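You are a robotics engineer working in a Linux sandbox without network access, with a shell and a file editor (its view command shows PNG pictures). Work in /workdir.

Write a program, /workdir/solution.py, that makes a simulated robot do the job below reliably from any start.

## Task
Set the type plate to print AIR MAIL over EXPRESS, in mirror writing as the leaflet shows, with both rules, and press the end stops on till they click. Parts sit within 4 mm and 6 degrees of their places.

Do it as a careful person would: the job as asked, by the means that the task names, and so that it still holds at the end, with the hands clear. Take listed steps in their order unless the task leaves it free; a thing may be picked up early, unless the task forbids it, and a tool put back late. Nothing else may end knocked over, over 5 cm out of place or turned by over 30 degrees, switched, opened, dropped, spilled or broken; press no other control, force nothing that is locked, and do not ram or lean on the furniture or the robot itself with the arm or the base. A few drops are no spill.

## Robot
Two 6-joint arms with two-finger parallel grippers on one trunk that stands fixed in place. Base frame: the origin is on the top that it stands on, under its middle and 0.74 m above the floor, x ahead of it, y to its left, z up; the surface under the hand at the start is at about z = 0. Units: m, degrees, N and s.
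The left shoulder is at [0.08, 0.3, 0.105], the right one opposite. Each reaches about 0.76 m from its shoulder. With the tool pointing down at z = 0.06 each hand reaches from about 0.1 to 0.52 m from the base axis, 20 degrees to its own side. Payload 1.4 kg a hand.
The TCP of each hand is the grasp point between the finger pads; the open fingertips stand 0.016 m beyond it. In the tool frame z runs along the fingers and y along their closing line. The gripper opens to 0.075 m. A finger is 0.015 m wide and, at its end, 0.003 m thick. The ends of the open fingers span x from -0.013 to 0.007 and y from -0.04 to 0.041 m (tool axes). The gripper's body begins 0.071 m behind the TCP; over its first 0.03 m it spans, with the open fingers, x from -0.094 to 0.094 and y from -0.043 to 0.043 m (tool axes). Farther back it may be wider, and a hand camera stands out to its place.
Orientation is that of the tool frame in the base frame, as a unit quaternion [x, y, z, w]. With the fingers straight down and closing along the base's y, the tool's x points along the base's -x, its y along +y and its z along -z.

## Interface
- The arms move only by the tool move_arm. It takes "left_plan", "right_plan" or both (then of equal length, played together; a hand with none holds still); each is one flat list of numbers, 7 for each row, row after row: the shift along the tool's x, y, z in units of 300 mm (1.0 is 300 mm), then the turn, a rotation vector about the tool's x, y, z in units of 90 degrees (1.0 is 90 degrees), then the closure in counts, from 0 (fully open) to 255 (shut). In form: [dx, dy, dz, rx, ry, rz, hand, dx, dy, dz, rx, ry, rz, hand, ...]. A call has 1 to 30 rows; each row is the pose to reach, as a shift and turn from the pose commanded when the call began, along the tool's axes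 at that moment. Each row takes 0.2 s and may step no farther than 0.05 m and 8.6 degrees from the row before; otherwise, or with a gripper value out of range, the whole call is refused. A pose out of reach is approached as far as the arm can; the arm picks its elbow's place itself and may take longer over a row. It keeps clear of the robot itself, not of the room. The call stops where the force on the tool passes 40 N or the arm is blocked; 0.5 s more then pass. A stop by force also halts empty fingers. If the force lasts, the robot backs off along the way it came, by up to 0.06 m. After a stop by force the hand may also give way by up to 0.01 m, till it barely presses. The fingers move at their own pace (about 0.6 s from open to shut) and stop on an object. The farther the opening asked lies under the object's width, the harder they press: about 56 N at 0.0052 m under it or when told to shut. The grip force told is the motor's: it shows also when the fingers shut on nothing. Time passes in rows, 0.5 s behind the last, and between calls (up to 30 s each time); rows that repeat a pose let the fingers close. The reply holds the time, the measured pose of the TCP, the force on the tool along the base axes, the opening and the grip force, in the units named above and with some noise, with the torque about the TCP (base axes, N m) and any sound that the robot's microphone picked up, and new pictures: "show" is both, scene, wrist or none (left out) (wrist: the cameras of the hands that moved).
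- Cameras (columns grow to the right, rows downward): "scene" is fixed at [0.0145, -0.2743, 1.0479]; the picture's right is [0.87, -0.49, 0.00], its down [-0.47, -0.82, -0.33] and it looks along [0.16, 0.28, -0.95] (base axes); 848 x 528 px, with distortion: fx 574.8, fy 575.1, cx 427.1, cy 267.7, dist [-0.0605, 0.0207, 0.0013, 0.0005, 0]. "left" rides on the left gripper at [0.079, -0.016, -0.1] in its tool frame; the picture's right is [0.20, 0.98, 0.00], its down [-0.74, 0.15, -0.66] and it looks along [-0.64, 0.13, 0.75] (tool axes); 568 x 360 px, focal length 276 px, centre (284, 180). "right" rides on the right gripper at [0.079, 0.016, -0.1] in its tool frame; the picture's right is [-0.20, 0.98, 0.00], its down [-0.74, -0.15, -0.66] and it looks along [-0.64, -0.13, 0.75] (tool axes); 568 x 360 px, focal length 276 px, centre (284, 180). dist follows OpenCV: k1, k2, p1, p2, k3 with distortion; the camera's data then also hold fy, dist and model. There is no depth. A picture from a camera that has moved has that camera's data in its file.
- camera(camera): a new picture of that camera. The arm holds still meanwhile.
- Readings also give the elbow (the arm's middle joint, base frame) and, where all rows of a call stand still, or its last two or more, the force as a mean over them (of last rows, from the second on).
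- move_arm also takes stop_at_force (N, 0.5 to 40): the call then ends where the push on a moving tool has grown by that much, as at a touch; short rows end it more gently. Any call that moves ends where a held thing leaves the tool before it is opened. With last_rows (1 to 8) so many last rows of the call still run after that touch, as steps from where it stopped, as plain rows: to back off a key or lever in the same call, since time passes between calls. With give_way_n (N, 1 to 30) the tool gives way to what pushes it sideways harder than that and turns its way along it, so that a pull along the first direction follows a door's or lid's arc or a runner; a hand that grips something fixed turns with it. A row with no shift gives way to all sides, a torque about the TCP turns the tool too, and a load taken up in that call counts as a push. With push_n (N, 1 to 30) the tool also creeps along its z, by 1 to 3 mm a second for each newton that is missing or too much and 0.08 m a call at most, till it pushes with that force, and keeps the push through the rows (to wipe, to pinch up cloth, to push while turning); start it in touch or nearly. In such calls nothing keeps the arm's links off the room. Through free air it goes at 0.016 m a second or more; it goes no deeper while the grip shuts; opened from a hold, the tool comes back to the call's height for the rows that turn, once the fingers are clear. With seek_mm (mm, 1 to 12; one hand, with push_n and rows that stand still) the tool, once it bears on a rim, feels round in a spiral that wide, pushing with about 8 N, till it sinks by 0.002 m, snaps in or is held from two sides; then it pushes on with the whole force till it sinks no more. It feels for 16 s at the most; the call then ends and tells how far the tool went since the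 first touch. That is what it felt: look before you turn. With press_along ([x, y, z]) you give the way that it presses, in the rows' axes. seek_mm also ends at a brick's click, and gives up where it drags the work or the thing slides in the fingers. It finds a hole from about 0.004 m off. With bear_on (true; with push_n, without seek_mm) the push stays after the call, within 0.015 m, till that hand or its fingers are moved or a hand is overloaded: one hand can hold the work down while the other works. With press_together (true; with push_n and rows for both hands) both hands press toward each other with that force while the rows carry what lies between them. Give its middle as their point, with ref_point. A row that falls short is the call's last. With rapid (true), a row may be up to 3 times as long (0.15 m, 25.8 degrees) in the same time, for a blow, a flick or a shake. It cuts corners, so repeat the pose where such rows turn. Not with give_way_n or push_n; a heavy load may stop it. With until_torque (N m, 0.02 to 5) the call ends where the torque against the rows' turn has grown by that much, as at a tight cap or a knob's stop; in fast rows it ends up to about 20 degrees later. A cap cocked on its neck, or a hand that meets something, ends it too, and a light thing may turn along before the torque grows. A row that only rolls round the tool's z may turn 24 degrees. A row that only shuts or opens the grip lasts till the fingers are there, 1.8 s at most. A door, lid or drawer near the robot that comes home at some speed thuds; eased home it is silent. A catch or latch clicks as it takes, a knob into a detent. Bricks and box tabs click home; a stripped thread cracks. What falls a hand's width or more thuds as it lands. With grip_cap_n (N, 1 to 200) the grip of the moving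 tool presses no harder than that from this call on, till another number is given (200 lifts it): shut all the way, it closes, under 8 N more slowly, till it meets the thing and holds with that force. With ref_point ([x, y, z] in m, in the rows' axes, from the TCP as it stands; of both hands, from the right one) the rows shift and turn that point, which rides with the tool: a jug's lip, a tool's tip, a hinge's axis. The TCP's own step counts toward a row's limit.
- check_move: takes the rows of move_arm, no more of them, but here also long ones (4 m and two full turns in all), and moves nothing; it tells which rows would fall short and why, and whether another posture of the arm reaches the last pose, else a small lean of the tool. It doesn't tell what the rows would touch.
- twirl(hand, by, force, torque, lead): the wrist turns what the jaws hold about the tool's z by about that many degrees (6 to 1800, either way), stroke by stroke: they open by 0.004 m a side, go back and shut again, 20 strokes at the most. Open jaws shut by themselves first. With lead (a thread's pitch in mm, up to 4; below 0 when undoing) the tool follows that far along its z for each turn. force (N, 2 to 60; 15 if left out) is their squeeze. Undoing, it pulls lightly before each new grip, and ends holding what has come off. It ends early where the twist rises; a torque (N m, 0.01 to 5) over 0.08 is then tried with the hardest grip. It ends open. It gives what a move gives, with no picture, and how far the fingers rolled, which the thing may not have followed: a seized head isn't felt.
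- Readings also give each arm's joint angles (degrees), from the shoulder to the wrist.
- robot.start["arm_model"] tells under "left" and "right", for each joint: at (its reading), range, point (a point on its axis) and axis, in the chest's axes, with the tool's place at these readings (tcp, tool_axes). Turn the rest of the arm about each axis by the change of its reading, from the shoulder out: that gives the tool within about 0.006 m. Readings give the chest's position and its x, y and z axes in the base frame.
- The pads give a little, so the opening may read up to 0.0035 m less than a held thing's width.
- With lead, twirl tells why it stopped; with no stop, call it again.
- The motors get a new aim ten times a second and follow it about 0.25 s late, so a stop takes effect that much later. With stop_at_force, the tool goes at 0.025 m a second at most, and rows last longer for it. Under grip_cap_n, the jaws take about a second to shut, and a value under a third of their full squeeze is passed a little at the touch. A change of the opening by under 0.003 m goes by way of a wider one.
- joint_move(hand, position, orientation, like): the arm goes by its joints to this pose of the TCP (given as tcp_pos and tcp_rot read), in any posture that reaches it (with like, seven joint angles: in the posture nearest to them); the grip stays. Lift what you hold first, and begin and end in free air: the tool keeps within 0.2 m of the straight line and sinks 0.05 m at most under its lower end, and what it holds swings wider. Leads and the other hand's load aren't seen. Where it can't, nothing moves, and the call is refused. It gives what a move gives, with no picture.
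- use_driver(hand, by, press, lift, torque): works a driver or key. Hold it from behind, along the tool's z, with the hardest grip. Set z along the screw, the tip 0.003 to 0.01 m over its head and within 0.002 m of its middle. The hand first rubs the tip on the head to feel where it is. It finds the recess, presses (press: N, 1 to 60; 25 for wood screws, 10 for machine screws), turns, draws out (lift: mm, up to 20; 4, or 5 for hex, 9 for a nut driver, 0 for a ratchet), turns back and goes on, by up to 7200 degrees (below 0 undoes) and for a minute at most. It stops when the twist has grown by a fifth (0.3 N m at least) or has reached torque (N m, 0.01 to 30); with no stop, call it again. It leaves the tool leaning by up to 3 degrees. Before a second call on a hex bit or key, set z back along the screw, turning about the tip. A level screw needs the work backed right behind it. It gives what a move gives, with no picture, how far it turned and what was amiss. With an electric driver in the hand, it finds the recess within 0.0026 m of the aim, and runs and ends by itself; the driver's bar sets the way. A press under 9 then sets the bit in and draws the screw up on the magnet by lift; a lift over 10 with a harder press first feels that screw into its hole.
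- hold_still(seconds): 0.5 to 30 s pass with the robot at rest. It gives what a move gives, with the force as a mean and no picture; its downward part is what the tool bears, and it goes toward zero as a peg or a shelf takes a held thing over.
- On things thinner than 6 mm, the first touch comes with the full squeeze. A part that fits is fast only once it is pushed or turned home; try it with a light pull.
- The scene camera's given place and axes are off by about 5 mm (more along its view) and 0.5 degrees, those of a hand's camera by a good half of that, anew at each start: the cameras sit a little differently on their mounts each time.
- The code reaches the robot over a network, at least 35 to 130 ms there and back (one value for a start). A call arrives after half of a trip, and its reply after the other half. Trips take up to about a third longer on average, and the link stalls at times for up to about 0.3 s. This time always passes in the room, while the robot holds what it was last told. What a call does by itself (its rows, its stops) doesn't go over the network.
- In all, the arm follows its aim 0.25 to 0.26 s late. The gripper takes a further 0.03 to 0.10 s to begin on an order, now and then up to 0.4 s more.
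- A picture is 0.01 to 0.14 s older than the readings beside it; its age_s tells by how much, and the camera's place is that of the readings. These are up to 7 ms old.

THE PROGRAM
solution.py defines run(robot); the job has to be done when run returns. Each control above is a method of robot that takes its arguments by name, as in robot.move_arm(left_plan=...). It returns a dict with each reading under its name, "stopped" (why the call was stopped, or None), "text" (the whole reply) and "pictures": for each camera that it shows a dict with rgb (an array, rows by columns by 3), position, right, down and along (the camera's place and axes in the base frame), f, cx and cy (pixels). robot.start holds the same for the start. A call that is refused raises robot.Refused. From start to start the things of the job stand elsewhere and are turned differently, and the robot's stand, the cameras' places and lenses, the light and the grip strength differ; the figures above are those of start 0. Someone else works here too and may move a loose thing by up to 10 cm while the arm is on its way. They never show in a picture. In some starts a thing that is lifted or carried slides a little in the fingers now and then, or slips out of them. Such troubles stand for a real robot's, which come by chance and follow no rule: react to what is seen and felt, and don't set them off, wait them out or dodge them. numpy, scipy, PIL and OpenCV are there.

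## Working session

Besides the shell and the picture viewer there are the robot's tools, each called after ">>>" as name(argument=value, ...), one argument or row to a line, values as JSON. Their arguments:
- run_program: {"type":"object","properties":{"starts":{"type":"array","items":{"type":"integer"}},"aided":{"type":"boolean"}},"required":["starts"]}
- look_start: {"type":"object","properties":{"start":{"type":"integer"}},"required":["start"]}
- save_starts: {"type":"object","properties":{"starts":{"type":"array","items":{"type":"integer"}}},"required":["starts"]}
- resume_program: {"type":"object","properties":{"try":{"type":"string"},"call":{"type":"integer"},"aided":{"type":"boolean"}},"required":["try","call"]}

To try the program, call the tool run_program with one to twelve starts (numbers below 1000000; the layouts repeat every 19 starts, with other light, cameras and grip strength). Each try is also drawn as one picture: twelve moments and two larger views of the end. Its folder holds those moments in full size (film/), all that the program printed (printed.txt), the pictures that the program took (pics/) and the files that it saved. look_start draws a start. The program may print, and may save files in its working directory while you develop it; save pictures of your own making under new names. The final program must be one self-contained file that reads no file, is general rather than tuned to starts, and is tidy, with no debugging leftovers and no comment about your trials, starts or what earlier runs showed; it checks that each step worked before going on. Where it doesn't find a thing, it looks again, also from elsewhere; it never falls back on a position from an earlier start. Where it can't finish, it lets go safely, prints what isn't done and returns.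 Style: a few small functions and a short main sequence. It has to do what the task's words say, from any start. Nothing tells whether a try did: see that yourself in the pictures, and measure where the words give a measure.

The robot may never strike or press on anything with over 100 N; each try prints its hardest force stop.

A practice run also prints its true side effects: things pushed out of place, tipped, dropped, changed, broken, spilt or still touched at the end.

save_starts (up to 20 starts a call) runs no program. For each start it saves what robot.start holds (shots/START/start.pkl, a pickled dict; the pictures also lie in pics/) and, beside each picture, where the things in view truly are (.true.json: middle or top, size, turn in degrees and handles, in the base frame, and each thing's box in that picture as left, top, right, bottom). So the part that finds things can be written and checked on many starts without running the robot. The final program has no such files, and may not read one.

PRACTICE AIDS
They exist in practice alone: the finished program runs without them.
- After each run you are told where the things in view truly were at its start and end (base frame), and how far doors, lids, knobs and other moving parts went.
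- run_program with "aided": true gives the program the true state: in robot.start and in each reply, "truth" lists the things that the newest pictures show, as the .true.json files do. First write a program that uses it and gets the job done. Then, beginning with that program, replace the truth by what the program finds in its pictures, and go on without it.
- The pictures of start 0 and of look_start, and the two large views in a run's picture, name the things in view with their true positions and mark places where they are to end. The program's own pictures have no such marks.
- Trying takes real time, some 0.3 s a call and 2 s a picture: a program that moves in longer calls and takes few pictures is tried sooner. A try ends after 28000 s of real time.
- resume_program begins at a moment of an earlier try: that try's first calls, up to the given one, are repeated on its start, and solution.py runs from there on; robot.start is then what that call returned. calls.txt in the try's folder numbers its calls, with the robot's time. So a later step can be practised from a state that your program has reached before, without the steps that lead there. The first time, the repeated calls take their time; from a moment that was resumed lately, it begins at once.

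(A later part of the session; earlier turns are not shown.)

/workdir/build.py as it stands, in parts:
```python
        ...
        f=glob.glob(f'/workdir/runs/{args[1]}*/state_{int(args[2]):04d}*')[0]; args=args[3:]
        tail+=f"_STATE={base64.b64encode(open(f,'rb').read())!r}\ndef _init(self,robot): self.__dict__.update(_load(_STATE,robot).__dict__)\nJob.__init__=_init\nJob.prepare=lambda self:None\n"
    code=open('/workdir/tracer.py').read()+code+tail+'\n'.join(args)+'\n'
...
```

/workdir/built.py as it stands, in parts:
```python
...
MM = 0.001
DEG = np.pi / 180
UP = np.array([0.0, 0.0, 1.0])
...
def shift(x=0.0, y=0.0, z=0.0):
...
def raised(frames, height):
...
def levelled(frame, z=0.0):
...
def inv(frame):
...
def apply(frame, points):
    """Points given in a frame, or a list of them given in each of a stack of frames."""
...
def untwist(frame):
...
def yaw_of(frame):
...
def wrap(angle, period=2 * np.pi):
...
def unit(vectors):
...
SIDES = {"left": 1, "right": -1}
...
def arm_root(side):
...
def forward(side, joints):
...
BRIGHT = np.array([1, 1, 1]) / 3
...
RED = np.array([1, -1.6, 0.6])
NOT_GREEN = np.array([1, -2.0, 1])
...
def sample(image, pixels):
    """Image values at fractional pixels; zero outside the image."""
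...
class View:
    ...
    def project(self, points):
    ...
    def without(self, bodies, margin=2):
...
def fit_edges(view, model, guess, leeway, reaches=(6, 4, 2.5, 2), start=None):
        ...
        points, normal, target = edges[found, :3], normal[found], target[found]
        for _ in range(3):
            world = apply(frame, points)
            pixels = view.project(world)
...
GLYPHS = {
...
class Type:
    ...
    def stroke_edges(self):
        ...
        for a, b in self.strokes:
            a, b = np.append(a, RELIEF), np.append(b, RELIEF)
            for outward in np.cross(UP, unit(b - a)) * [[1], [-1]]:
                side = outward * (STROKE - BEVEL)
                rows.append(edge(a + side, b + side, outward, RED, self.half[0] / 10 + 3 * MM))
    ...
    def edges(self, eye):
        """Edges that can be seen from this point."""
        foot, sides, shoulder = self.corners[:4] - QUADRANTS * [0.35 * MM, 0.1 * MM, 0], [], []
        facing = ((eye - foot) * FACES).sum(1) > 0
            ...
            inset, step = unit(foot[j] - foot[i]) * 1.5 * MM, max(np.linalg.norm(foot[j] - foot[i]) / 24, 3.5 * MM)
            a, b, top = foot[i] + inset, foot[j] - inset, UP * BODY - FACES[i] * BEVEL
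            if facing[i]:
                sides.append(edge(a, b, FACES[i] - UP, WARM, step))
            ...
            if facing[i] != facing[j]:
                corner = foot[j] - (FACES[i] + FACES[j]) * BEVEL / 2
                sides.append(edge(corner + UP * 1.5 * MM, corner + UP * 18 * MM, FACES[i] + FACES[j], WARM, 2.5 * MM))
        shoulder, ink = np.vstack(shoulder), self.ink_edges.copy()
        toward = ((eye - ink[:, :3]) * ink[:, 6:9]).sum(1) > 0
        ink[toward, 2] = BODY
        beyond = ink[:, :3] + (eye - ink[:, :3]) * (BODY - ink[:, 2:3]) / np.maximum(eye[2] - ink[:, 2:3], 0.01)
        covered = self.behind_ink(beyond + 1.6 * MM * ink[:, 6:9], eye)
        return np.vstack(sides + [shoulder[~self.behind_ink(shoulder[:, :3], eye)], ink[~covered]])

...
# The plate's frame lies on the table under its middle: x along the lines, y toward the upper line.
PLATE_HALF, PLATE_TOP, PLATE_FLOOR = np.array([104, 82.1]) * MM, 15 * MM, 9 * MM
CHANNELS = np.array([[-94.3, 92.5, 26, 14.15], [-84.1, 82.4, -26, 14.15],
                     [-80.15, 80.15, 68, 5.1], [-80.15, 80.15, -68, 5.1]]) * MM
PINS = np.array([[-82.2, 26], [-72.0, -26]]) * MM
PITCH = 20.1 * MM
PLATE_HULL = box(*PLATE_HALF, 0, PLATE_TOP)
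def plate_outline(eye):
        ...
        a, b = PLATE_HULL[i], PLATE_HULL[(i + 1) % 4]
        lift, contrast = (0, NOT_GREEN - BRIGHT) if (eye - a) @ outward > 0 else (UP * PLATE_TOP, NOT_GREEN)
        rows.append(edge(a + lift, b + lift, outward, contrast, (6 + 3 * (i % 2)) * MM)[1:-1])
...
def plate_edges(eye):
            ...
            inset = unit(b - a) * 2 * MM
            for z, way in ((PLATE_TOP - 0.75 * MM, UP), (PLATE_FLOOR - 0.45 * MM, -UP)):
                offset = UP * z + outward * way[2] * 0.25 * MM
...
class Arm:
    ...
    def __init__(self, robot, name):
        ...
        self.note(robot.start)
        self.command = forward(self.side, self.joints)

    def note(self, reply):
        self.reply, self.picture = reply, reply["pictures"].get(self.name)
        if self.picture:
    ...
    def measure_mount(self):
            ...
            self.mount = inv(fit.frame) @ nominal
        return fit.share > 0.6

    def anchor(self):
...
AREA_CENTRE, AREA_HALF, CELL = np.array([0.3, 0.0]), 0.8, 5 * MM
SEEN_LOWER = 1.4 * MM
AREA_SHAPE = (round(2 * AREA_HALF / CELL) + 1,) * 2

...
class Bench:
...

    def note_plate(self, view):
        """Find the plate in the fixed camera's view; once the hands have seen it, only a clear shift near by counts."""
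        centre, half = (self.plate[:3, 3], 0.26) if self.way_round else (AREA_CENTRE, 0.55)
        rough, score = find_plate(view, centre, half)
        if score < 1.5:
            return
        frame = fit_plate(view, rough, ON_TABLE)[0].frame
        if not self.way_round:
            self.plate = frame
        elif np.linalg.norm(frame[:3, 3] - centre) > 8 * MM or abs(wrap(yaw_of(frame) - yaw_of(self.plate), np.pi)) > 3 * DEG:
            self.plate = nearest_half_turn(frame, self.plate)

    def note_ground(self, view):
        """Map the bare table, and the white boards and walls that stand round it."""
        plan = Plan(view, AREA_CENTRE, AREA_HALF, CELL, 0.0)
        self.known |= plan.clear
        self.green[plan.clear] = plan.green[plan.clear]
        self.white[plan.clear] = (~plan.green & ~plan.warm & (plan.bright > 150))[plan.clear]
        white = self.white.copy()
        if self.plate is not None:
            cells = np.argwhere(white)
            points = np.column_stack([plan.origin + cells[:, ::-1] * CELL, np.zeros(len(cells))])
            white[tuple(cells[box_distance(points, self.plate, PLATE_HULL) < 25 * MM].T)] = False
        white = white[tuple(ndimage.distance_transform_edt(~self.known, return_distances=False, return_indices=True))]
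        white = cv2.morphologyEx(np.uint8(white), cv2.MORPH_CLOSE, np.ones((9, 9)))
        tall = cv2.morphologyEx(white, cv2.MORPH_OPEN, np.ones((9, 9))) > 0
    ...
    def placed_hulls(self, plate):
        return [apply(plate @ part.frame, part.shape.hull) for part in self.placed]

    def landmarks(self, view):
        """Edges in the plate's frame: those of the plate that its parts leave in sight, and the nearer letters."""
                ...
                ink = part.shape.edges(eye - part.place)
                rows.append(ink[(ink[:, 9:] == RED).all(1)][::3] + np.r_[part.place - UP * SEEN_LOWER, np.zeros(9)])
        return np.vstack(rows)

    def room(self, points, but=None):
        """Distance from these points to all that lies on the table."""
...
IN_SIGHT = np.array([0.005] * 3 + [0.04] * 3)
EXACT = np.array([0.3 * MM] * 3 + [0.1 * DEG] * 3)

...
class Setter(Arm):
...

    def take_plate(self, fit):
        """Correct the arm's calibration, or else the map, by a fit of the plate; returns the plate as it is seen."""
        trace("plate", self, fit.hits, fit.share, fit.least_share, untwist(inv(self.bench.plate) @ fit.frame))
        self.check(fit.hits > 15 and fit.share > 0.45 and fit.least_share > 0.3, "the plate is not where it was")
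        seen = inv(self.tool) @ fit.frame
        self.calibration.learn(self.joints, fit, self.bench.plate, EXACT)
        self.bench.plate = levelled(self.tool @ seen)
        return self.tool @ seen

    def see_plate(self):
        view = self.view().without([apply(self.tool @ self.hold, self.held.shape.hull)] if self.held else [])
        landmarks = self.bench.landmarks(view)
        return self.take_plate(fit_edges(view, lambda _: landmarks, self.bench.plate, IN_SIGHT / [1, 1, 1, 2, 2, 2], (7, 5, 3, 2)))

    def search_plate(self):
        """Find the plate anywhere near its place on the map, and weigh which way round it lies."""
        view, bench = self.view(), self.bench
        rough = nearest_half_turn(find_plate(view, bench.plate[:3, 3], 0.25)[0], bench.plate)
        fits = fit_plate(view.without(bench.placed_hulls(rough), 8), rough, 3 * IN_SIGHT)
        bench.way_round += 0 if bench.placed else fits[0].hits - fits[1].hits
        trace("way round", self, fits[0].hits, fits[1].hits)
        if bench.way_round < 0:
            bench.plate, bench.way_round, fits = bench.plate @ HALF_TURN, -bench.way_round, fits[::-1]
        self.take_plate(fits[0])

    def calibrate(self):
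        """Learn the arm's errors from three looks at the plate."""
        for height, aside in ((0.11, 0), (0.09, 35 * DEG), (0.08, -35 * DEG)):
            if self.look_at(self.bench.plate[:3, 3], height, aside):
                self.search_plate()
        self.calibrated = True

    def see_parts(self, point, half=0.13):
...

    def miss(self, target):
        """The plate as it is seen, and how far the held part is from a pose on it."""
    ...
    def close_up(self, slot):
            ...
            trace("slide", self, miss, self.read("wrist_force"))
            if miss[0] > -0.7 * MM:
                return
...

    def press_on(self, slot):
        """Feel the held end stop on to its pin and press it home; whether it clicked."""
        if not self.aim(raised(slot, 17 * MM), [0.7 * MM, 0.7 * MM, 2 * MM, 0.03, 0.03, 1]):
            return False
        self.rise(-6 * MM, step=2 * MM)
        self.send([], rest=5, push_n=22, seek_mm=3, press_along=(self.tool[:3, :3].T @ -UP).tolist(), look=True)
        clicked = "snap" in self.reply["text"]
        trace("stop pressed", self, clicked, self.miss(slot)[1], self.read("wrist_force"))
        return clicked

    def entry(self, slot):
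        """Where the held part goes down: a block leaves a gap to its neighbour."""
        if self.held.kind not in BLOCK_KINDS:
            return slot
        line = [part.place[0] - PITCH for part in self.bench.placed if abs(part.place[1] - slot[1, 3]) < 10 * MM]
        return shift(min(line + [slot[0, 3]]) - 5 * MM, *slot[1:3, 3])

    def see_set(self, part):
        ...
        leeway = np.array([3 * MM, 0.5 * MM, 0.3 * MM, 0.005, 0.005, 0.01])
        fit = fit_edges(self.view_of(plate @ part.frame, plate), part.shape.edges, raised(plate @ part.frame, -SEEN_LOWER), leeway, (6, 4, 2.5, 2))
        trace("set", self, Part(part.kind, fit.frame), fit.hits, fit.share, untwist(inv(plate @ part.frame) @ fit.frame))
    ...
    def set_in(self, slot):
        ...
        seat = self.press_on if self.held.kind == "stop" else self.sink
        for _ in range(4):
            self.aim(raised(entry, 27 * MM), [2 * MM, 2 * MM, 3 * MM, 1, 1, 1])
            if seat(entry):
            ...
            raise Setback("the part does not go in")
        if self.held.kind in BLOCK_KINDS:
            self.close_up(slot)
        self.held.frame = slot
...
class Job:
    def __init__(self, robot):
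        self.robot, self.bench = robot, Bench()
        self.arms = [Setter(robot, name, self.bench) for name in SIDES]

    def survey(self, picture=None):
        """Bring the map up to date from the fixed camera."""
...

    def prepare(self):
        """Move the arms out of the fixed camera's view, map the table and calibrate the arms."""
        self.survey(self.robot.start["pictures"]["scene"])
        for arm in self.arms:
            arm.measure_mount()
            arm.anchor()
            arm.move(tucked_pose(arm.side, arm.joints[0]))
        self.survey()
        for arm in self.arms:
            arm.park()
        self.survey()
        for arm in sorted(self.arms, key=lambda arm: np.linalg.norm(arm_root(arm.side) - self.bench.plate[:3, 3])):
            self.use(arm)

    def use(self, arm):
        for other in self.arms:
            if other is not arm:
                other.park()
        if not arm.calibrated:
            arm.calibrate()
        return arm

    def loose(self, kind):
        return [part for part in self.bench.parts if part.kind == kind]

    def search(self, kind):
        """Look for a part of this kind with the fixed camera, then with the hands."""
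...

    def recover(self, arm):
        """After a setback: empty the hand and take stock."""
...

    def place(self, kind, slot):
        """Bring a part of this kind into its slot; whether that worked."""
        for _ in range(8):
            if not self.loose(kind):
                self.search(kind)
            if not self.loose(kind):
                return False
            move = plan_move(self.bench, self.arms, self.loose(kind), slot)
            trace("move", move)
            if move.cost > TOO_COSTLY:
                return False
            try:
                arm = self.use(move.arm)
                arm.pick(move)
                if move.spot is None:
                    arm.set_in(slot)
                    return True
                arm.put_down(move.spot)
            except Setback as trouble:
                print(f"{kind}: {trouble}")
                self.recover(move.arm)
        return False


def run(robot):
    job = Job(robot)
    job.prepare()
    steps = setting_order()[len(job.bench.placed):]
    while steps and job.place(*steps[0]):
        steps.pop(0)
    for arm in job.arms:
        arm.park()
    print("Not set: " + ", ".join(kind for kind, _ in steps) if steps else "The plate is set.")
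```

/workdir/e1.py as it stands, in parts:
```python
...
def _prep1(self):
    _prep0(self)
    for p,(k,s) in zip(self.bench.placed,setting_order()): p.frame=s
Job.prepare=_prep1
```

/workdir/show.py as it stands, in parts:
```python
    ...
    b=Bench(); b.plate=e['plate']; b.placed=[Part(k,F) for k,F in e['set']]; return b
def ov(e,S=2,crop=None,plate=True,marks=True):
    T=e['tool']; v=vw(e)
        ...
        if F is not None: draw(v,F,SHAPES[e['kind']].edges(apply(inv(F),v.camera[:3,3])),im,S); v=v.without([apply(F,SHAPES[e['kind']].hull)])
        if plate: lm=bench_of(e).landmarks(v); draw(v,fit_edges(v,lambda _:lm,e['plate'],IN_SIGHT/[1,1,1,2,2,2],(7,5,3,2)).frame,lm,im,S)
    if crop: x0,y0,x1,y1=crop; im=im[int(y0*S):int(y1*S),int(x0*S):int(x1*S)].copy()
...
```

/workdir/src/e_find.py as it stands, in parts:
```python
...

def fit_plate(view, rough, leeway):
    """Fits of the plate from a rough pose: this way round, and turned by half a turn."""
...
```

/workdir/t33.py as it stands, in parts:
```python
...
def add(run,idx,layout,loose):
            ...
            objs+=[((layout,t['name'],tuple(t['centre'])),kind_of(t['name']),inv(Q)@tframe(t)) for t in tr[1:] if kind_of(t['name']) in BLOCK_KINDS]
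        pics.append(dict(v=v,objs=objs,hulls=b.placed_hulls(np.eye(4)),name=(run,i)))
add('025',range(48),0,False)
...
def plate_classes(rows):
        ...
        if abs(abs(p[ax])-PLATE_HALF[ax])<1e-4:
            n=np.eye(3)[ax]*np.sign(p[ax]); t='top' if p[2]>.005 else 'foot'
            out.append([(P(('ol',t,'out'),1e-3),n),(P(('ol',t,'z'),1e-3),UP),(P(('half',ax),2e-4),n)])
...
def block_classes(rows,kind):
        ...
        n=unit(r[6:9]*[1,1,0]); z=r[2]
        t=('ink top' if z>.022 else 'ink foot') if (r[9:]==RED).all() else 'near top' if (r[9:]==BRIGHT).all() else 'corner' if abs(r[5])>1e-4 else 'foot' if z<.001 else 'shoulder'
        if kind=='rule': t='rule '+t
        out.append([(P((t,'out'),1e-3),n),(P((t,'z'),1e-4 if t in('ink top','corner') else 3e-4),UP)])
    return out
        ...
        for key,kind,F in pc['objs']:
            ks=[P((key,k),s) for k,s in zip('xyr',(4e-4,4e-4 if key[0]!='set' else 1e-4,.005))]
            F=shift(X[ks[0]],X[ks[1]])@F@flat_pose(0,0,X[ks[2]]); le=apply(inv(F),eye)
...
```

```bash
cd /workdir && python3 - <<'E'
from ed import *
sub('d','''a, b = np.append(a, RELIEF), np.append(b, RELIEF)''','''a, b = np.append(a, RELIEF - BEVEL), np.append(b, RELIEF - BEVEL)''')
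sub('d','''side = outward * (STROKE - BEVEL)''','''side = outward * (STROKE - BEVEL / 2)''')
sub('d','''        ink[toward, 2] = BODY
''','''        ink[toward, 2] -= 0.8 * MM
''')
sub('d','''foot, sides, shoulder = self.corners[:4] - QUADRANTS * [0.35 * MM, 0.1 * MM, 0], [], []''','''foot, sides, shoulder = self.corners[:4] - QUADRANTS * [0.2 * MM, 0, 0], [], []''')
sub('d','''UP * BODY - FACES[i] * BEVEL
''','''UP * (BODY - BEVEL)
''')
sub('d','''corner = foot[j] - (FACES[i] + FACES[j]) * BEVEL / 2
                sides.append(edge(corner + UP * 1.5 * MM, corner + UP * 18 * MM,''','''sides.append(edge(foot[j] + UP * 1.5 * MM, foot[j] + UP * 18 * MM,''')
sub('d','np.array([104, 82.1]) * MM, 15 * MM, 9 * MM','np.array([104, 82.1]) * MM, 16 * MM, 9 * MM')
sub('d','[[-94.3, 92.5, 26, 14.15], [-84.1, 82.4, -26, 14.15],','[[-94.4, 92.3, 26, 14.1], [-84.2, 82.2, -26, 14.1],')
sub('d','lift, contrast = (0, NOT_GREEN - BRIGHT)','lift, contrast = (UP * 2 * MM, NOT_GREEN - BRIGHT)')
sub('d','((PLATE_TOP - 0.75 * MM, UP), (PLATE_FLOOR - 0.45 * MM, -UP))','((PLATE_TOP - 0.85 * MM, UP), (PLATE_FLOOR + 0.6 * MM, -UP))')
sub('h','SEEN_LOWER = 1.4 * MM\n','')
sub('h','np.r_[part.place - UP * SEEN_LOWER, np.zeros(9)]','np.r_[part.place, np.zeros(9)]')
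sub('j','raised(plate @ part.frame, -SEEN_LOWER)','plate @ part.frame')
sub('d','PITCH = 20.1 * MM','PITCH = 20.0 * MM')
s=open('t33.py').read()
s=s.replace("'ink top' if z>.022","'ink top' if z>.0223").replace("t='top' if p[2]>.005","t='top' if p[2]>.008")
s=s.replace("        pics.append(","""            sv=[x for x in L[:4] if x['tag']=='survey'][-1]
            for k,F in sv['parts']:
                if k in('stop','rule'):
                    F=inv(e['plate'])@F; g=fit_edges(v,SHAPES[k].edges,F,ON_TABLE,(12,8,5,3))
                    if g.share>.7 and g.hits>15: key=('free',run,k,tuple(np.round(sv['plate'][:2,3],3)),len([1 for o in objs if o[1]==k]),int(F[0,3]//.08),int(F[1,3]//.08)); objs.append((key,k,FREE.setdefault(key,levelled(g.frame))))
        pics.append(""").replace("pics=[]","pics=[]; FREE={}")
s=s.replace("zip('xyr',(4e-4,","zip('xyr',(.01,.01,.05) if key[0]=='free' else (4e-4,")
s=s.replace("        if kind=='rule'","        if kind=='stop': t='stop '+('side' if abs(r[5])>1e-4 else 'foot' if z<.001 else 'top')\n        if kind=='rule'")
s=s.replace("else 3e-4)","else 1e-3 if kind in ('stop','rule') else 3e-4)")
open('t33.py','w').write(s)
E
python3 t33.py
```

```text
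90
0 14976 0.9866234580790405
1 15035 0.7485768206773872
2 14893 0.5213691588695384
3 14895 0.5060271410325806
4 14891 0.5025337916177965
5 14886 0.5001619975048811
('ol', 'top', 'out') -0.06 +- 0.14 (2834, 0.08)
('ol', 'top', 'z') 0.20 +- 0.09 
('half', 0) -0.09 +- 0.14 
('ol', 'foot', 'out') 0.07 +- 0.15 (243, 0.13)
('ol', 'foot', 'z') 0.38 +- 0.22 
('half', 1) 0.09 +- 0.14 
('w', 'top', 'out') 0.02 +- 0.13 (1945, 0.15)
('w', 'top', 'z') 0.17 +- 0.09 
('wall v', 0, 1) 0.05 +- 0.13 
('w', 'foot', 'out') -0.03 +- 0.13 (1836, 0.24)
('w', 'foot', 'z') 0.14 +- 0.09 
('wall v', 0, -1) -0.03 +- 0.13 
('ink top', 'out') -0.08 +- 0.01 (4645, 0.16)
('ink top', 'z') 0.07 +- 0.08 
('ink foot', 'out') -0.04 +- 0.01 (1496, 0.14)
('ink foot', 'z') -0.33 +- 0.10 
('rule ink top', 'out') -0.21 +- 0.02 (589, 0.19)
('rule ink top', 'z') 0.39 +- 0.09 
('rule ink foot', 'out') 0.07 +- 0.04 (210, 0.18)
('rule ink foot', 'z') 0.09 +- 0.18 
('wall u', np.int64(0), -1) -0.04 +- 0.14 
('wall u', np.int64(1), -1) -0.09 +- 0.14 
('wall u', np.int64(0), 1) -0.11 +- 0.14 
('wall u', np.int64(1), 1) 0.05 +- 0.14 
('wall u', 2, 0) 0.03 +- 0.14 
('wall v', 1, 1) 0.07 +- 0.14 
('corner', 'out') -0.17 +- 0.02 (392, 0.14)
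('corner', 'z') -0.00 +- 0.10 
('foot', 'out') -0.02 +- 0.04 (328, 0.13)
('foot', 'z') 0.09 +- 0.10 
('near top', 'out') -0.08 +- 0.04 (154, 0.12)
('near top', 'z') -0.22 +- 0.10 
('shoulder', 'out') 0.16 +- 0.04 (182, 0.14)
('shoulder', 'z') -0.33 +- 0.10 
('rule corner', 'out') -0.36 +- 0.78 (7, 0.06)
('rule corner', 'z') 0.00 +- 1.00 
('rule foot', 'out') -0.31 +- 0.74 (17, 0.05)
('rule foot', 'z') 0.34 +- 0.68 
('rule near top', 'out') -0.11 +- 0.78 (7, 0.08)
('rule near top', 'z') 0.13 +- 0.64 
('rule shoulder', 'out') 0.24 +- 0.91 (1, 0.09)
('rule shoulder', 'z') 0.34 +- 0.81 
[np.float64(82.4), np.float64(62.4), np.float64(42.4), np.float64(22.3), np.float64(2.4), np.float64(-17.6), np.float64(-37.5), np.float64(-57.5), np.float64(72.4), np.float64(52.3), np.float64(32.4), np.float64(12.4), np.float64(-7.7), np.float64(-28.6), np.float64(-49.0), np.float64(-0.0), np.float64(0.0)]
```

```bash
cd /workdir && python3 - <<'E'
from ed import *
between('d','''        toward = ((eye - ink[:, :3])''','''        return np.vstack(sides + [shoulder''','''        toward = ((eye - ink[:, :3]) * ink[:, 6:9]).sum(1) > 0
        beyond = ink[:, :3] - (eye - ink[:, :3]) * (RELIEF - BODY) / max(eye[2] - RELIEF, 0.01) * ~toward[:, None]
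        covered = self.behind_ink(beyond + 1.6 * MM * ink[:, 6:9], eye)
        ink[toward, 2] -= 0.9 * MM
''')
sub('d','side = outward * (STROKE - BEVEL / 2)','side = outward * (STROKE - 0.2 * MM)')
E
python3 t33.py | grep -E "ink|^5|top"; cat > t32.py <<'E'
from show import *
ims=[]; B=pickle.load(open('ba.pkl','rb')); Ls={}
for (run,i),cam in B:
    L=Ls.setdefault(run,None) or LOG(run); Ls[run]=L; e=L[i]; v=vw(e); v.camera=cam
    for pin in PINS:
        w=np.r_[pin,0.015]; c=v.project(w); x0,y0=np.int32(c)-16
        if x0<0 or y0<0 or x0>530 or y0>320 or np.linalg.norm(cam[:3,3]-w)>.185 or v.without(bench_of(e).placed_hulls(np.eye(4))).clear[y0+16,x0+16]<1: continue
        S=7; im=cv2.resize(bgr(pic(e)['rgb'][y0:y0+32,x0:x0+32]*e['gains']*1.3),None,fx=S,fy=S,interpolation=cv2.INTER_CUBIC)
        a=np.arange(12)*np.pi/6
        for z,r in ((0.009,.003),(0.021,.002)):
            for p in v.project(np.c_[pin[0]+r*np.cos(a),pin[1]+r*np.sin(a),z+0*a]):
                cv2.circle(im,tuple(np.int32((p-[x0,y0]+.5)*S).tolist()),1,(0,255,0) if z>.01 else (0,255,255),-1)
        cv2.putText(im,f'{pin[1]*1000:.0f} eye {(cam[0,3]-w[0])*1000:.0f},{(cam[1,3]-w[1])*1000:.0f}',(5,15),0,.5,(0,255,255),1); ims.append(im)
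print(len(ims)); mont(ims[::max(1,len(ims)//20)][:24],'v/m.png',6)
E
python3 t32.py
```

```text
5 17960 0.5513346228686354
('ol', 'top', 'out') -0.07 +- 0.14 (2829, 0.09)
('ol', 'top', 'z') 0.19 +- 0.09 
('w', 'top', 'out') 0.03 +- 0.13 (1943, 0.15)
('w', 'top', 'z') 0.13 +- 0.09 
('ink foot', 'out') 0.08 +- 0.01 (4264, 0.19)
('ink foot', 'z') 0.03 +- 0.08 
('ink top', 'out') -0.04 +- 0.01 (4569, 0.18)
('ink top', 'z') -0.01 +- 0.08 
('rule ink top', 'out') -0.22 +- 0.02 (607, 0.24)
('rule ink top', 'z') 0.55 +- 0.09 
('rule ink foot', 'out') 0.20 +- 0.02 (583, 0.3)
('rule ink foot', 'z') 0.45 +- 0.10 
('near top', 'out') -0.07 +- 0.04 (154, 0.1)
('near top', 'z') -0.15 +- 0.10 
('rule near top', 'out') -0.27 +- 0.78 (7, 0.07)
('rule near top', 'z') 0.33 +- 0.64 
35
```

View /workdir/v/m.png

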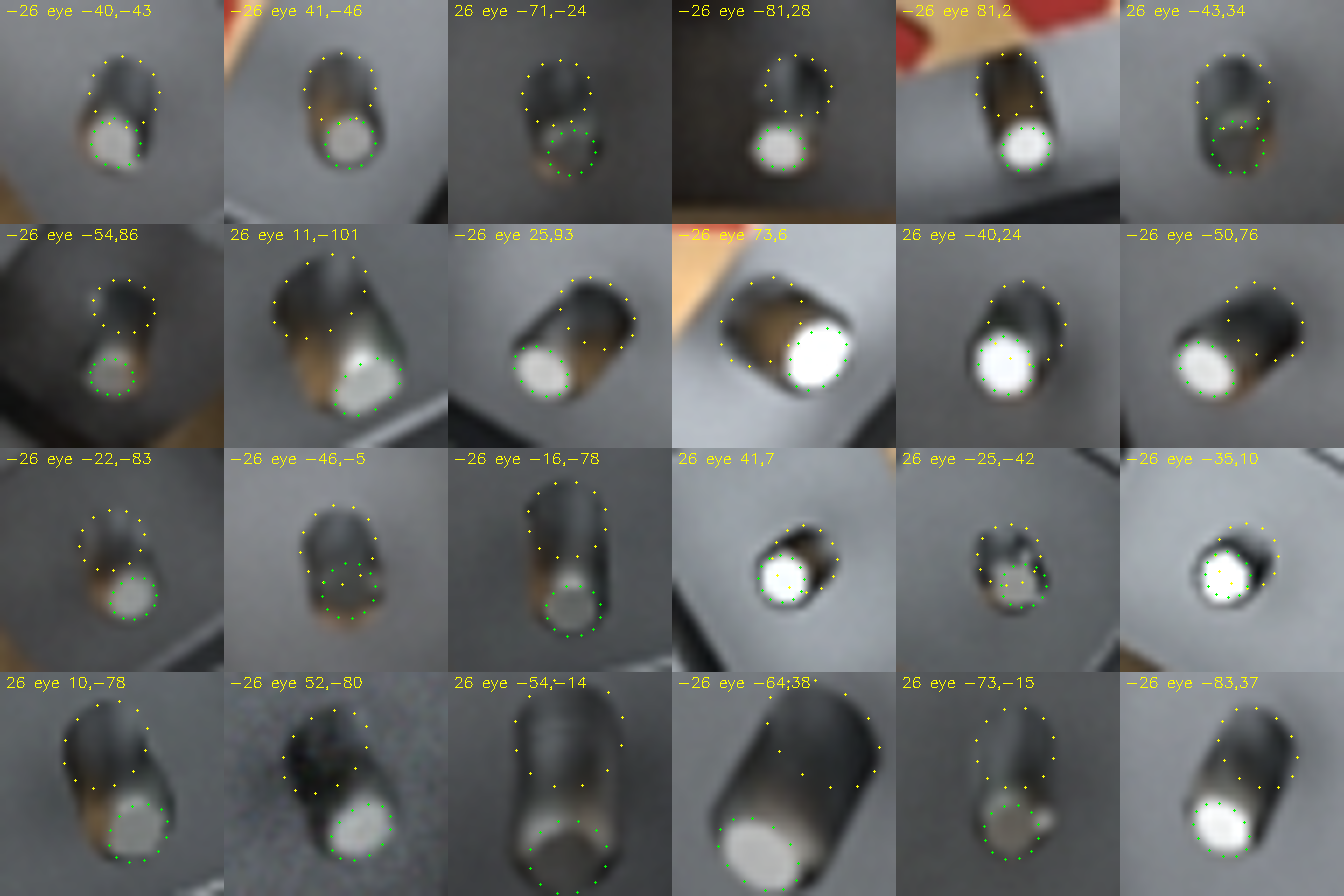

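```bash
cd /workdir && W=110 ./tr.sh 019_start0 "slide" | awk '{print $1,$5,$6,$7}' | tr '\n' ';'
```

```text
43 [-3.3 -0. 0.5;46 [-2.9 0.1 0.7;49 [-2. 0.1 0.9;74 [-6.3 0.3 -0.4;77 [-5. 0.3 -0.3;80 [0. 0.3 -0.3;108 [-3.6 -0.3 -0.4;111 [-1.6 0.3 -0.3;114 [-0.2 0.4 -0.3;139 [-5.1 -0.4 -0.7;142 [-4.8 -0.2 -0.8;145 [0.4 -0. -0.8;177 [-4.4 -0.7 0.;180 [-4.1 -0.7 0.;183 [-0.2 -0.7 0.1;205 [-4.7 -0.2 0.2;208 [-3.8 -0.3 0.2;211 [-0.1 -0.5 0.3;239 [-5.9 -0.2 0.5;242 [-4.1 -0.2 0.6;245 [-0.6 -0.2 0.7;270 [-5.3 0.1 -1.3;273 [-2.1 0.1 -1.2;276 [2.2 0.2 -1.;305 [-5.6 -0. -0.2;308 [-3.6 0.2 0.2;311 [-1.9 0.2 0.2;333 [-5.9 -0.5 0.9;336 [-2.5 -0.4 0.7;339 [-2.7 -0.6 0.8;361 [-5.8 0. -0.8;364 [-5.3 0.6 -0.6;367 [-0.7 0.7 -0.5;398 [-5.9 0.3 -1.3;401 [-1.4 0. -1.4;404 [-0.8 -0. -0.6;433 [-5.7 -0.3 -0.9;436 [-5.5 -0.1 -0.7;439 [-0.8 0.3 -0.6;461 [-4.2 -0.3 -0.5;464 [-4.1 -0.2 -0.4;467 [-0.9 -0.1 -0.1;489 [-4.8 -0. -1.;492 [-4.8 -0.1 -0.8;495 [0.4 -0.2 -0.4;
```

```bash
cd /workdir && python3 - <<'E'
from ed import *
between('j','    def press_on(self, slot):','    def entry(self','''    def press_on(self, slot):
        """Lower the held end stop over its pin and press it home; whether it clicked."""
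        if not self.aim(raised(slot, 15.5 * MM), [0.6 * MM, 0.6 * MM, 1.5 * MM, 0.03, 0.03, 1]):
            return False
        self.rise(-10 * MM, step=2 * MM, look=True)
        trace("stop down", self, self.miss(slot)[1], self.read("wrist_force"))
        if self.miss(slot)[1][2] > 10.5 * MM:
            return False
        for force in (22, 32):
            self.send([], rest=5, push_n=force, seek_mm=2, press_along=(self.tool[:3, :3].T @ -UP).tolist(), look=True)
            trace("stop pressed", self, "snap" in self.reply["text"], self.miss(slot)[1], self.read("wrist_force"))
            if "snap" in self.reply["text"]:
                return True
        return False

''')
between('j','''        for _ in range(4):
            self.aim(raised(entry, 27''','''        if self.held.kind in BLOCK_KINDS:
            self.close_up''','''        for nudge in NUDGES[:None if self.held.kind == "stop" else 5]:
            self.aim(raised(entry, 27 * MM), [2 * MM, 2 * MM, 3 * MM, 1, 1, 1])
            if seat(entry @ shift(*nudge)):
                break
            self.rise(22 * MM, step=8 * MM)
        else:
            raise Setback("the part does not go in")
''')
sub('j','''EXACT = np''','''NUDGES = np.array([[0, 0], [0, 0], [0, 0.7], [0, -0.7], [-1, 0], [1, 0], [-1, 1], [1, -1], [-1, -1], [1, 1]]) * 1.2 * MM
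EXACT = np''')
sub('j','''        for _ in range(3):
            plate, miss = self.miss(slot)''','''        for _ in range(5):
            plate, miss = self.miss(slot)''')
sub('j','if miss[0] > -0.7 * MM:','if miss[0] > -1.0 * MM:')
E
cat > e4.py <<'E'
def _press(self, slot):
    tol=[0.5 * MM, 0.5 * MM, 1.5 * MM, 0.03, 0.03, 1]
    for du,dv in [(0,0),(-1,0),(0,-1),(1,0),(0,1),(-1,-1),(1,1),(0,0),(1,-1),(-1,1)]:
        self.aim(raised(slot@shift(du*MM,dv*MM), 15.5 * MM), tol); m0=self.miss(slot)[1]; c=self.command
        self.rise(-8*MM,step=2*MM,rest=1,look=True); m1=self.miss(slot)[1]
        trace("peck",self,(du,dv),m0[:3]*1000,m1[:3]*1000,self.read("wrist_force"))
        self.send([raised(c,7*MM)],step=3*MM)
    return _press0(self,slot)
_press0=Setter.press_on
Setter.press_on=_press
_prep2=Job.prepare
def _prep3(self):
    _prep2(self)
    for a in self.arms: a.calibrated=False
Job.prepare=_prep3
E
python3 build.py resume 019_start0 418 "$(cat e1.py)" "$(cat e4.py)"
```

```text
1638 lines
```

>>> resume_program(
  try="runs/019_start0",
  call=418,
)

```text
start 0: the program ran to its end; ended at 952 s after 48 calls; force stops 0; side effects: none; picture: runs/026_start0/film.png
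truly, at the start (base frame, m): type plate middle [0.31, 0.0, 0.011], turned -90.0 degrees; letter a type block middle [0.433, 0.103, 0.012], turned -48.0 degrees; letter i type block middle [0.332, -0.412, 0.012], turned 22.0 degrees; letter r type block middle [0.269, 0.234, 0.012], turned -133.0 degrees; blank type block middle [0.427, -0.328, 0.01], turned 73.0 degrees; letter m type block middle [0.19, 0.047, 0.012], turned 34.0 degrees; letter a type block middle [0.419, 0.274, 0.012], turned -14.0 degrees; letter i type block middle [0.467, 0.351, 0.012], turned -58.0 degrees; letter l type block middle [0.232, 0.163, 0.012], turned -139.0 degrees; letter e type block middle [0.382, -0.359, 0.012], turned -10.0 degrees; letter x type block middle [0.453, 0.017, 0.012], turned 150.0 degrees; letter p type block middle [0.173, -0.117, 0.012], turned 129.0 degrees; letter r type block middle [0.255, 0.359, 0.012], turned -62.0 degrees; letter e type block middle [0.501, -0.072, 0.012], turned 25.0 degrees; letter s type block middle [0.225, -0.23, 0.012], turned 123.0 degrees; letter s type block middle [0.397, -0.23, 0.012], turned 25.0 degrees
truly, at the end (base frame, m): type plate middle [0.31, 0.0, 0.011], turned -90.0 degrees; letter a type block middle [0.336, -0.082, 0.021], turned -90.0 degrees; letter i type block middle [0.336, -0.062, 0.021], turned 90.0 degrees; letter r type block middle [0.284, -0.012, 0.021], turned -90.0 degrees; blank type block middle [0.336, -0.022, 0.019], turned 90.0 degrees; letter m type block middle [0.336, -0.002, 0.021], turned -90.0 degrees; letter a type block middle [0.336, 0.018, 0.021], turned -90.0 degrees; letter i type block middle [0.336, 0.038, 0.021], turned -90.0 degrees; letter l type block middle [0.336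, 0.058, 0.021], turned -90.0 degrees; letter e type block middle [0.284, -0.072, 0.021], turned -90.0 degrees; letter x type block middle [0.284, -0.052, 0.021], turned 90.0 degrees; letter p type block middle [0.284, -0.032, 0.021], turned -90.0 degrees; letter r type block middle [0.336, -0.042, 0.021], turned -90.0 degrees; letter e type block middle [0.284, 0.008, 0.021], turned -90.0 degrees; letter s type block middle [0.284, 0.029, 0.021], turned -90.0 degrees; letter s type block middle [0.284, 0.049, 0.021], turned 90.0 degrees
stop: the plate is not where it was
stop: the plate is not where it was
stop: the plate is not where it was
stop: the plate is not where it was
stop: the plate is not where it was
stop: the plate is not where it was
stop: the plate is not where it was
stop: the plate is not where it was
Not set: stop, stop
```

```bash
cd /workdir && W=150 ./tr.sh 026 "move|part|grasp|peck|stop |set"; cat runs/026*/printed.txt
```

```text
0 move stop cost 0.01 left (0.100,0.120,0) lean 15 w 21 spot None
5 move stop cost 0.01 left (0.100,0.120,0) lean 15 w 21 spot None
10 move stop cost 0.01 left (0.100,0.120,0) lean 15 w 21 spot None
15 move stop cost 0.01 left (0.100,0.120,0) lean 15 w 21 spot None
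20 move stop cost 0.01 left (0.100,0.120,0) lean 15 w 21 spot None
25 move stop cost 0.01 left (0.100,0.120,0) lean 15 w 21 spot None
30 move stop cost 0.01 left (0.100,0.120,0) lean 15 w 21 spot None
35 move stop cost 0.01 left (0.100,0.120,0) lean 15 w 21 spot None
stop: the plate is not where it was
stop: the plate is not where it was
stop: the plate is not where it was
stop: the plate is not where it was
stop: the plate is not where it was
stop: the plate is not where it was
stop: the plate is not where it was
stop: the plate is not where it was
Not set: stop, stop
```

```bash
cd /workdir && W=150 ./tr.sh 026 "way|plate" | head -8; python3 show.py 026 2 1.3 None 2 7
```

```text
1 way round L t=825.4 13 13
2 plate L t=825.4 13 0.68 0.50 [-3.1 15.1 -2.1 -1.3 0.3 0.4]
6 way round L t=842.5 11 9
7 plate L t=842.5 11 0.73 0.56 [-2.7 3.3 -5.6 2. -1. -0.2]
11 way round L t=859.3 11 9
12 plate L t=859.3 11 0.73 0.56 [-2.7 3.4 -5.2 2. -1.3 -0.2]
16 way round L t=876.0 11 11
17 plate L t=876.0 11 0.65 0.44 [-1.4 8.7 1.3 1.5 0.1 -0.3]
```

View /workdir/v/m.png

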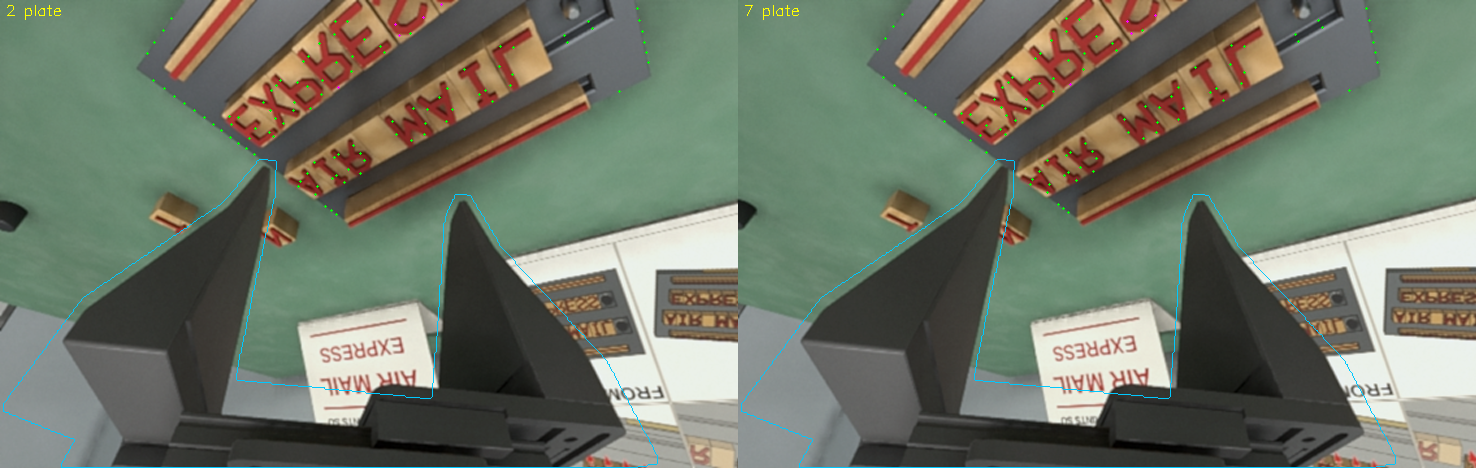

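```bash
cd /workdir && python3 - <<'E'
from ed import *
between('e','def fit_plate(view, rough, leeway):',None,'')
s=open('src/e_find.py').read().rstrip('\n')+'\n'; open('src/e_find.py','w').write(s)
between('h','    def note_plate(self, view):','    def note_ground','''    def note_plate(self, view):
        """Find the plate in the fixed camera's view; once the hands have seen it, only a clear shift near by counts."""
        centre, half = (self.plate[:3, 3], 0.26) if self.way_round else (AREA_CENTRE, 0.55)
        rough, score = find_plate(view, centre, half)
        if score < 1.5:
            return
        frame = self.fit_outline(view, nearest_half_turn(rough, self.plate) if self.way_round else rough, ON_TABLE)
        if not self.way_round or np.linalg.norm(frame[:3, 3] - centre) > 9 * MM or abs(wrap(yaw_of(frame) - yaw_of(self.plate))) > 3 * DEG:
            self.plate = frame

    def fit_outline(self, view, rough, leeway):
        return fit_edges(view.without(self.placed_hulls(rough)), plate_outline, rough, leeway, (16, 10, 6, 3)).frame

    def fit_plate(self, view, guess, leeway):
        """Fit the plate by those of its edges that its parts leave in sight, and by the nearer letters."""
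        eye = apply(inv(guess), view.camera[:3, 3])
        rows = plate_edges(eye)
        rows = [rows[sample(view.without(self.placed_hulls(guess), 3).clear, view.project(apply(guess, rows[:, :3]))) > 0.99]]
        for part in self.placed:
            if part.kind in GLYPHS and unit(eye - part.place - UP * RELIEF)[2] > 0.5:
                ink = part.shape.edges(eye - part.place)
                rows.append(ink[(ink[:, 9:] == RED).all(1)][::3] + np.r_[part.place, np.zeros(9)])
        return fit_edges(view, lambda _: np.vstack(rows), guess, leeway, (7, 5, 3, 2))

''')
between('h','    def landmarks(self, view):','    def room(self','')
between('j','    def take_plate(self, fit):','    def calibrate(self):','''    def take_plate(self, fit):
        """Correct the arm's calibration, or else the map, by a fit of the plate; returns the plate as it is seen."""
        trace("plate", self, fit.hits, fit.share, fit.least_share, untwist(inv(self.bench.plate) @ fit.frame))
        if fit.hits < 16 or fit.share < 0.5 or fit.least_share < 0.3:
            self.calibrated = False
            raise Setback("the plate is not where it was")
        seen = inv(self.tool) @ fit.frame
        self.calibration.learn(self.joints, fit, self.bench.plate, EXACT)
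        self.bench.plate = levelled(self.tool @ seen)
        return self.tool @ seen

    def see_plate(self):
        view = self.view().without([apply(self.tool @ self.hold, self.held.shape.hull)] if self.held else [])
        return self.take_plate(self.bench.fit_plate(view, self.bench.plate, IN_SIGHT / [1, 1, 1, 2, 2, 2]))

    def search_plate(self):
        """Find the plate anywhere near its place on the map; while it is empty, weigh which way round it lies."""
        view, bench = self.view(), self.bench
        rough = nearest_half_turn(find_plate(view, bench.plate[:3, 3], 0.25)[0], bench.plate)
        outline = bench.fit_outline(view, rough, 3 * IN_SIGHT)
        guesses = [outline, rough, bench.plate] if bench.placed else [outline, outline @ HALF_TURN]
        fits = [bench.fit_plate(view, guess, 3 * IN_SIGHT) for guess in guesses]
        trace("way round", self, [fit.hits for fit in fits])
        if bench.placed:
            fits.sort(key=lambda fit: -fit.hits)
        else:
            bench.way_round += fits[0].hits - fits[1].hits
        if bench.way_round < 0:
            bench.plate, bench.way_round, fits = bench.plate @ HALF_TURN, -bench.way_round, fits[::-1]
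        self.take_plate(fits[0])

''')
between('k','    def prepare(self):','    def use(self','''    def prepare(self):
        """Move the arms out of the fixed camera's view, map the table and calibrate the arms."""
        for arm in self.arms:
            arm.lift()
            arm.move(tucked_pose(arm.side, arm.joints[0]))
        self.survey()
        self.stand_back()
        if self.bench.plate is None:
            raise Setback("the plate is not in sight")
        for arm in sorted(self.arms, key=lambda arm: np.linalg.norm(arm_root(arm.side) - self.bench.plate[:3, 3])):
            self.use(arm)
        return True

    def stand_back(self):
        """Empty the hands, park the arms and take stock."""
        for arm in self.arms:
            arm.lift()
            if arm.held:
                self.survey()
                arm.lay_aside()
        for arm in self.arms:
            arm.park()
        self.survey()
        return True

''')
sub('k','''        self.arms = [Setter(robot, name, self.bench) for name in SIDES]
''','''        self.arms = [Setter(robot, name, self.bench) for name in SIDES]
        self.survey(robot.start["pictures"]["scene"])
''')
sub('k','''        for arm in self.arms:
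            arm.park()
        self.survey()
        doubtful''','''        self.stand_back()
        doubtful''')
between('k','    def recover(self, arm):',None,'''    def place(self, kind, slot):
        """Bring a part of this kind into its slot, or a regrip nearer to it; whether it is in."""
        if not self.loose(kind):
            self.search(kind)
        if not self.loose(kind):
            raise Setback(f"no {kind} is found")
        move = plan_move(self.bench, self.arms, self.loose(kind), slot)
        trace("move", move)
        if move.cost > TOO_COSTLY:
            raise Setback(f"the {kind} is out of reach")
        arm = self.use(move.arm)
        arm.pick(move)
        if move.spot is None:
            arm.set_in(slot)
        else:
            arm.put_down(move.spot)
        return move.spot is None

    def persist(self, step, *arguments):
        """Repeat a step till it is done, standing back after each setback; False if that leads nowhere."""
        troubled = False
        for _ in range(10):
            try:
                if troubled:
                    troubled = not self.stand_back()
                if step(*arguments):
                    return True
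            except (Setback, self.robot.Refused) as trouble:
                print(f"Setback: {trouble}.")
                trace("setback", trouble)
                troubled = True
        return False


def run(robot):
    job = Job(robot)
    steps = setting_order()[len(job.bench.placed):]
    if job.persist(job.prepare):
        while steps and job.persist(job.place, *steps[0]):
            steps.pop(0)
    job.persist(job.stand_back)
    print("Not set: " + ", ".join(kind for kind, _ in steps) if steps else "The plate is set.")
''')
sub('j','''    def miss(self, target):''','''    def lay_aside(self):
        """Put what the hand still holds down on a free spot."""
        if self.read("opening") > self.width - 5 * MM:
            frames, room = self.bench.free_frames(self.held.kind)
            cost = grip_cost(self, self.bench, frames, Grip(inv(self.hold), self.width, 0, False))
            self.put_down(frames.reshape(-1, 4, 4)[(cost + lying_cost(self.bench, frames, room)).argmin()])
        self.held = None

    def miss(self, target):''')
sub('g','''        self.command = forward(self.side, self.joints)

    def note''','''        self.command = forward(self.side, self.joints)
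        self.measure_mount()

    def note''')
sub('g','''        return fit.share > 0.6
''','')
s=open('build.py').read().replace("Job.prepare=lambda self:None","Job.prepare=lambda self:True"); open('build.py','w').write(s)
s=open('show.py').read().replace("lm=bench_of(e).landmarks(v); draw(v,fit_edges(v,lambda _:lm,e['plate'],IN_SIGHT/[1,1,1,2,2,2],(7,5,3,2)).frame,lm,im,S)","f,lm=platefit(e,v); draw(v,f.frame,lm,im,S)").replace("def ov(e","""def platefit(e,v):
    keep=[]; f0=built.fit_edges
    def spy(v,m,*a): keep.append(m(None)); return f0(v,m,*a)
    built.fit_edges=spy; f=bench_of(e).fit_plate(v,e['plate'],IN_SIGHT/[1,1,1,2,2,2]); built.fit_edges=f0
    return f,keep[0]
def ov(e"""); open('show.py','w').write(s)
s=open('e1.py').read().replace("p.frame=s\n","p.frame=s\n    return True\n"); open('e1.py','w').write(s)
s=open('e4.py').read().replace("a.calibrated=False\n","a.calibrated=False\n    return True\n"); open('e4.py','w').write(s)
E
python3 build.py resume 019_start0 418 "$(cat e1.py)" "$(cat e4.py)"
```

```text
1654 lines
```

>>> resume_program(
  try="runs/019_start0",
  call=418,
)

```text
start 0: the program ran to its end; ended at 2450 s after 1145 calls; force stops 0; side effects: none; picture: runs/027_start0/film.png
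truly, at the start (base frame, m): type plate middle [0.31, 0.0, 0.011], turned -90.0 degrees; letter a type block middle [0.433, 0.103, 0.012], turned -48.0 degrees; letter i type block middle [0.332, -0.412, 0.012], turned 22.0 degrees; letter r type block middle [0.269, 0.234, 0.012], turned -133.0 degrees; blank type block middle [0.427, -0.328, 0.01], turned 73.0 degrees; letter m type block middle [0.19, 0.047, 0.012], turned 34.0 degrees; letter a type block middle [0.419, 0.274, 0.012], turned -14.0 degrees; letter i type block middle [0.467, 0.351, 0.012], turned -58.0 degrees; letter l type block middle [0.232, 0.163, 0.012], turned -139.0 degrees; letter e type block middle [0.382, -0.359, 0.012], turned -10.0 degrees; letter x type block middle [0.453, 0.017, 0.012], turned 150.0 degrees; letter p type block middle [0.173, -0.117, 0.012], turned 129.0 degrees; letter r type block middle [0.255, 0.359, 0.012], turned -62.0 degrees; letter e type block middle [0.501, -0.072, 0.012], turned 25.0 degrees; letter s type block middle [0.225, -0.23, 0.012], turned 123.0 degrees; letter s type block middle [0.397, -0.23, 0.012], turned 25.0 degrees
truly, at the end (base frame, m): type plate middle [0.31, 0.0, 0.011], turned -90.0 degrees; letter a type block middle [0.336, -0.082, 0.021], turned -90.0 degrees; letter i type block middle [0.336, -0.062, 0.021], turned 90.0 degrees; letter r type block middle [0.284, -0.012, 0.021], turned -90.0 degrees; blank type block middle [0.336, -0.022, 0.019], turned 90.0 degrees; letter m type block middle [0.336, -0.002, 0.021], turned -90.0 degrees; letter a type block middle [0.336, 0.018, 0.021], turned -90.0 degrees; letter i type block middle [0.336, 0.038, 0.021], turned -90.0 degrees; letter l type block middle [0.336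, 0.058, 0.021], turned -90.0 degrees; letter e type block middle [0.284, -0.072, 0.021], turned -90.0 degrees; letter x type block middle [0.284, -0.052, 0.021], turned 90.0 degrees; letter p type block middle [0.284, -0.032, 0.021], turned -90.0 degrees; letter r type block middle [0.336, -0.042, 0.021], turned -90.0 degrees; letter e type block middle [0.284, 0.008, 0.021], turned -90.0 degrees; letter s type block middle [0.284, 0.028, 0.021], turned -90.0 degrees; letter s type block middle [0.284, 0.048, 0.021], turned 90.0 degrees
Setback: the part does not go in.
The plate is set.
```

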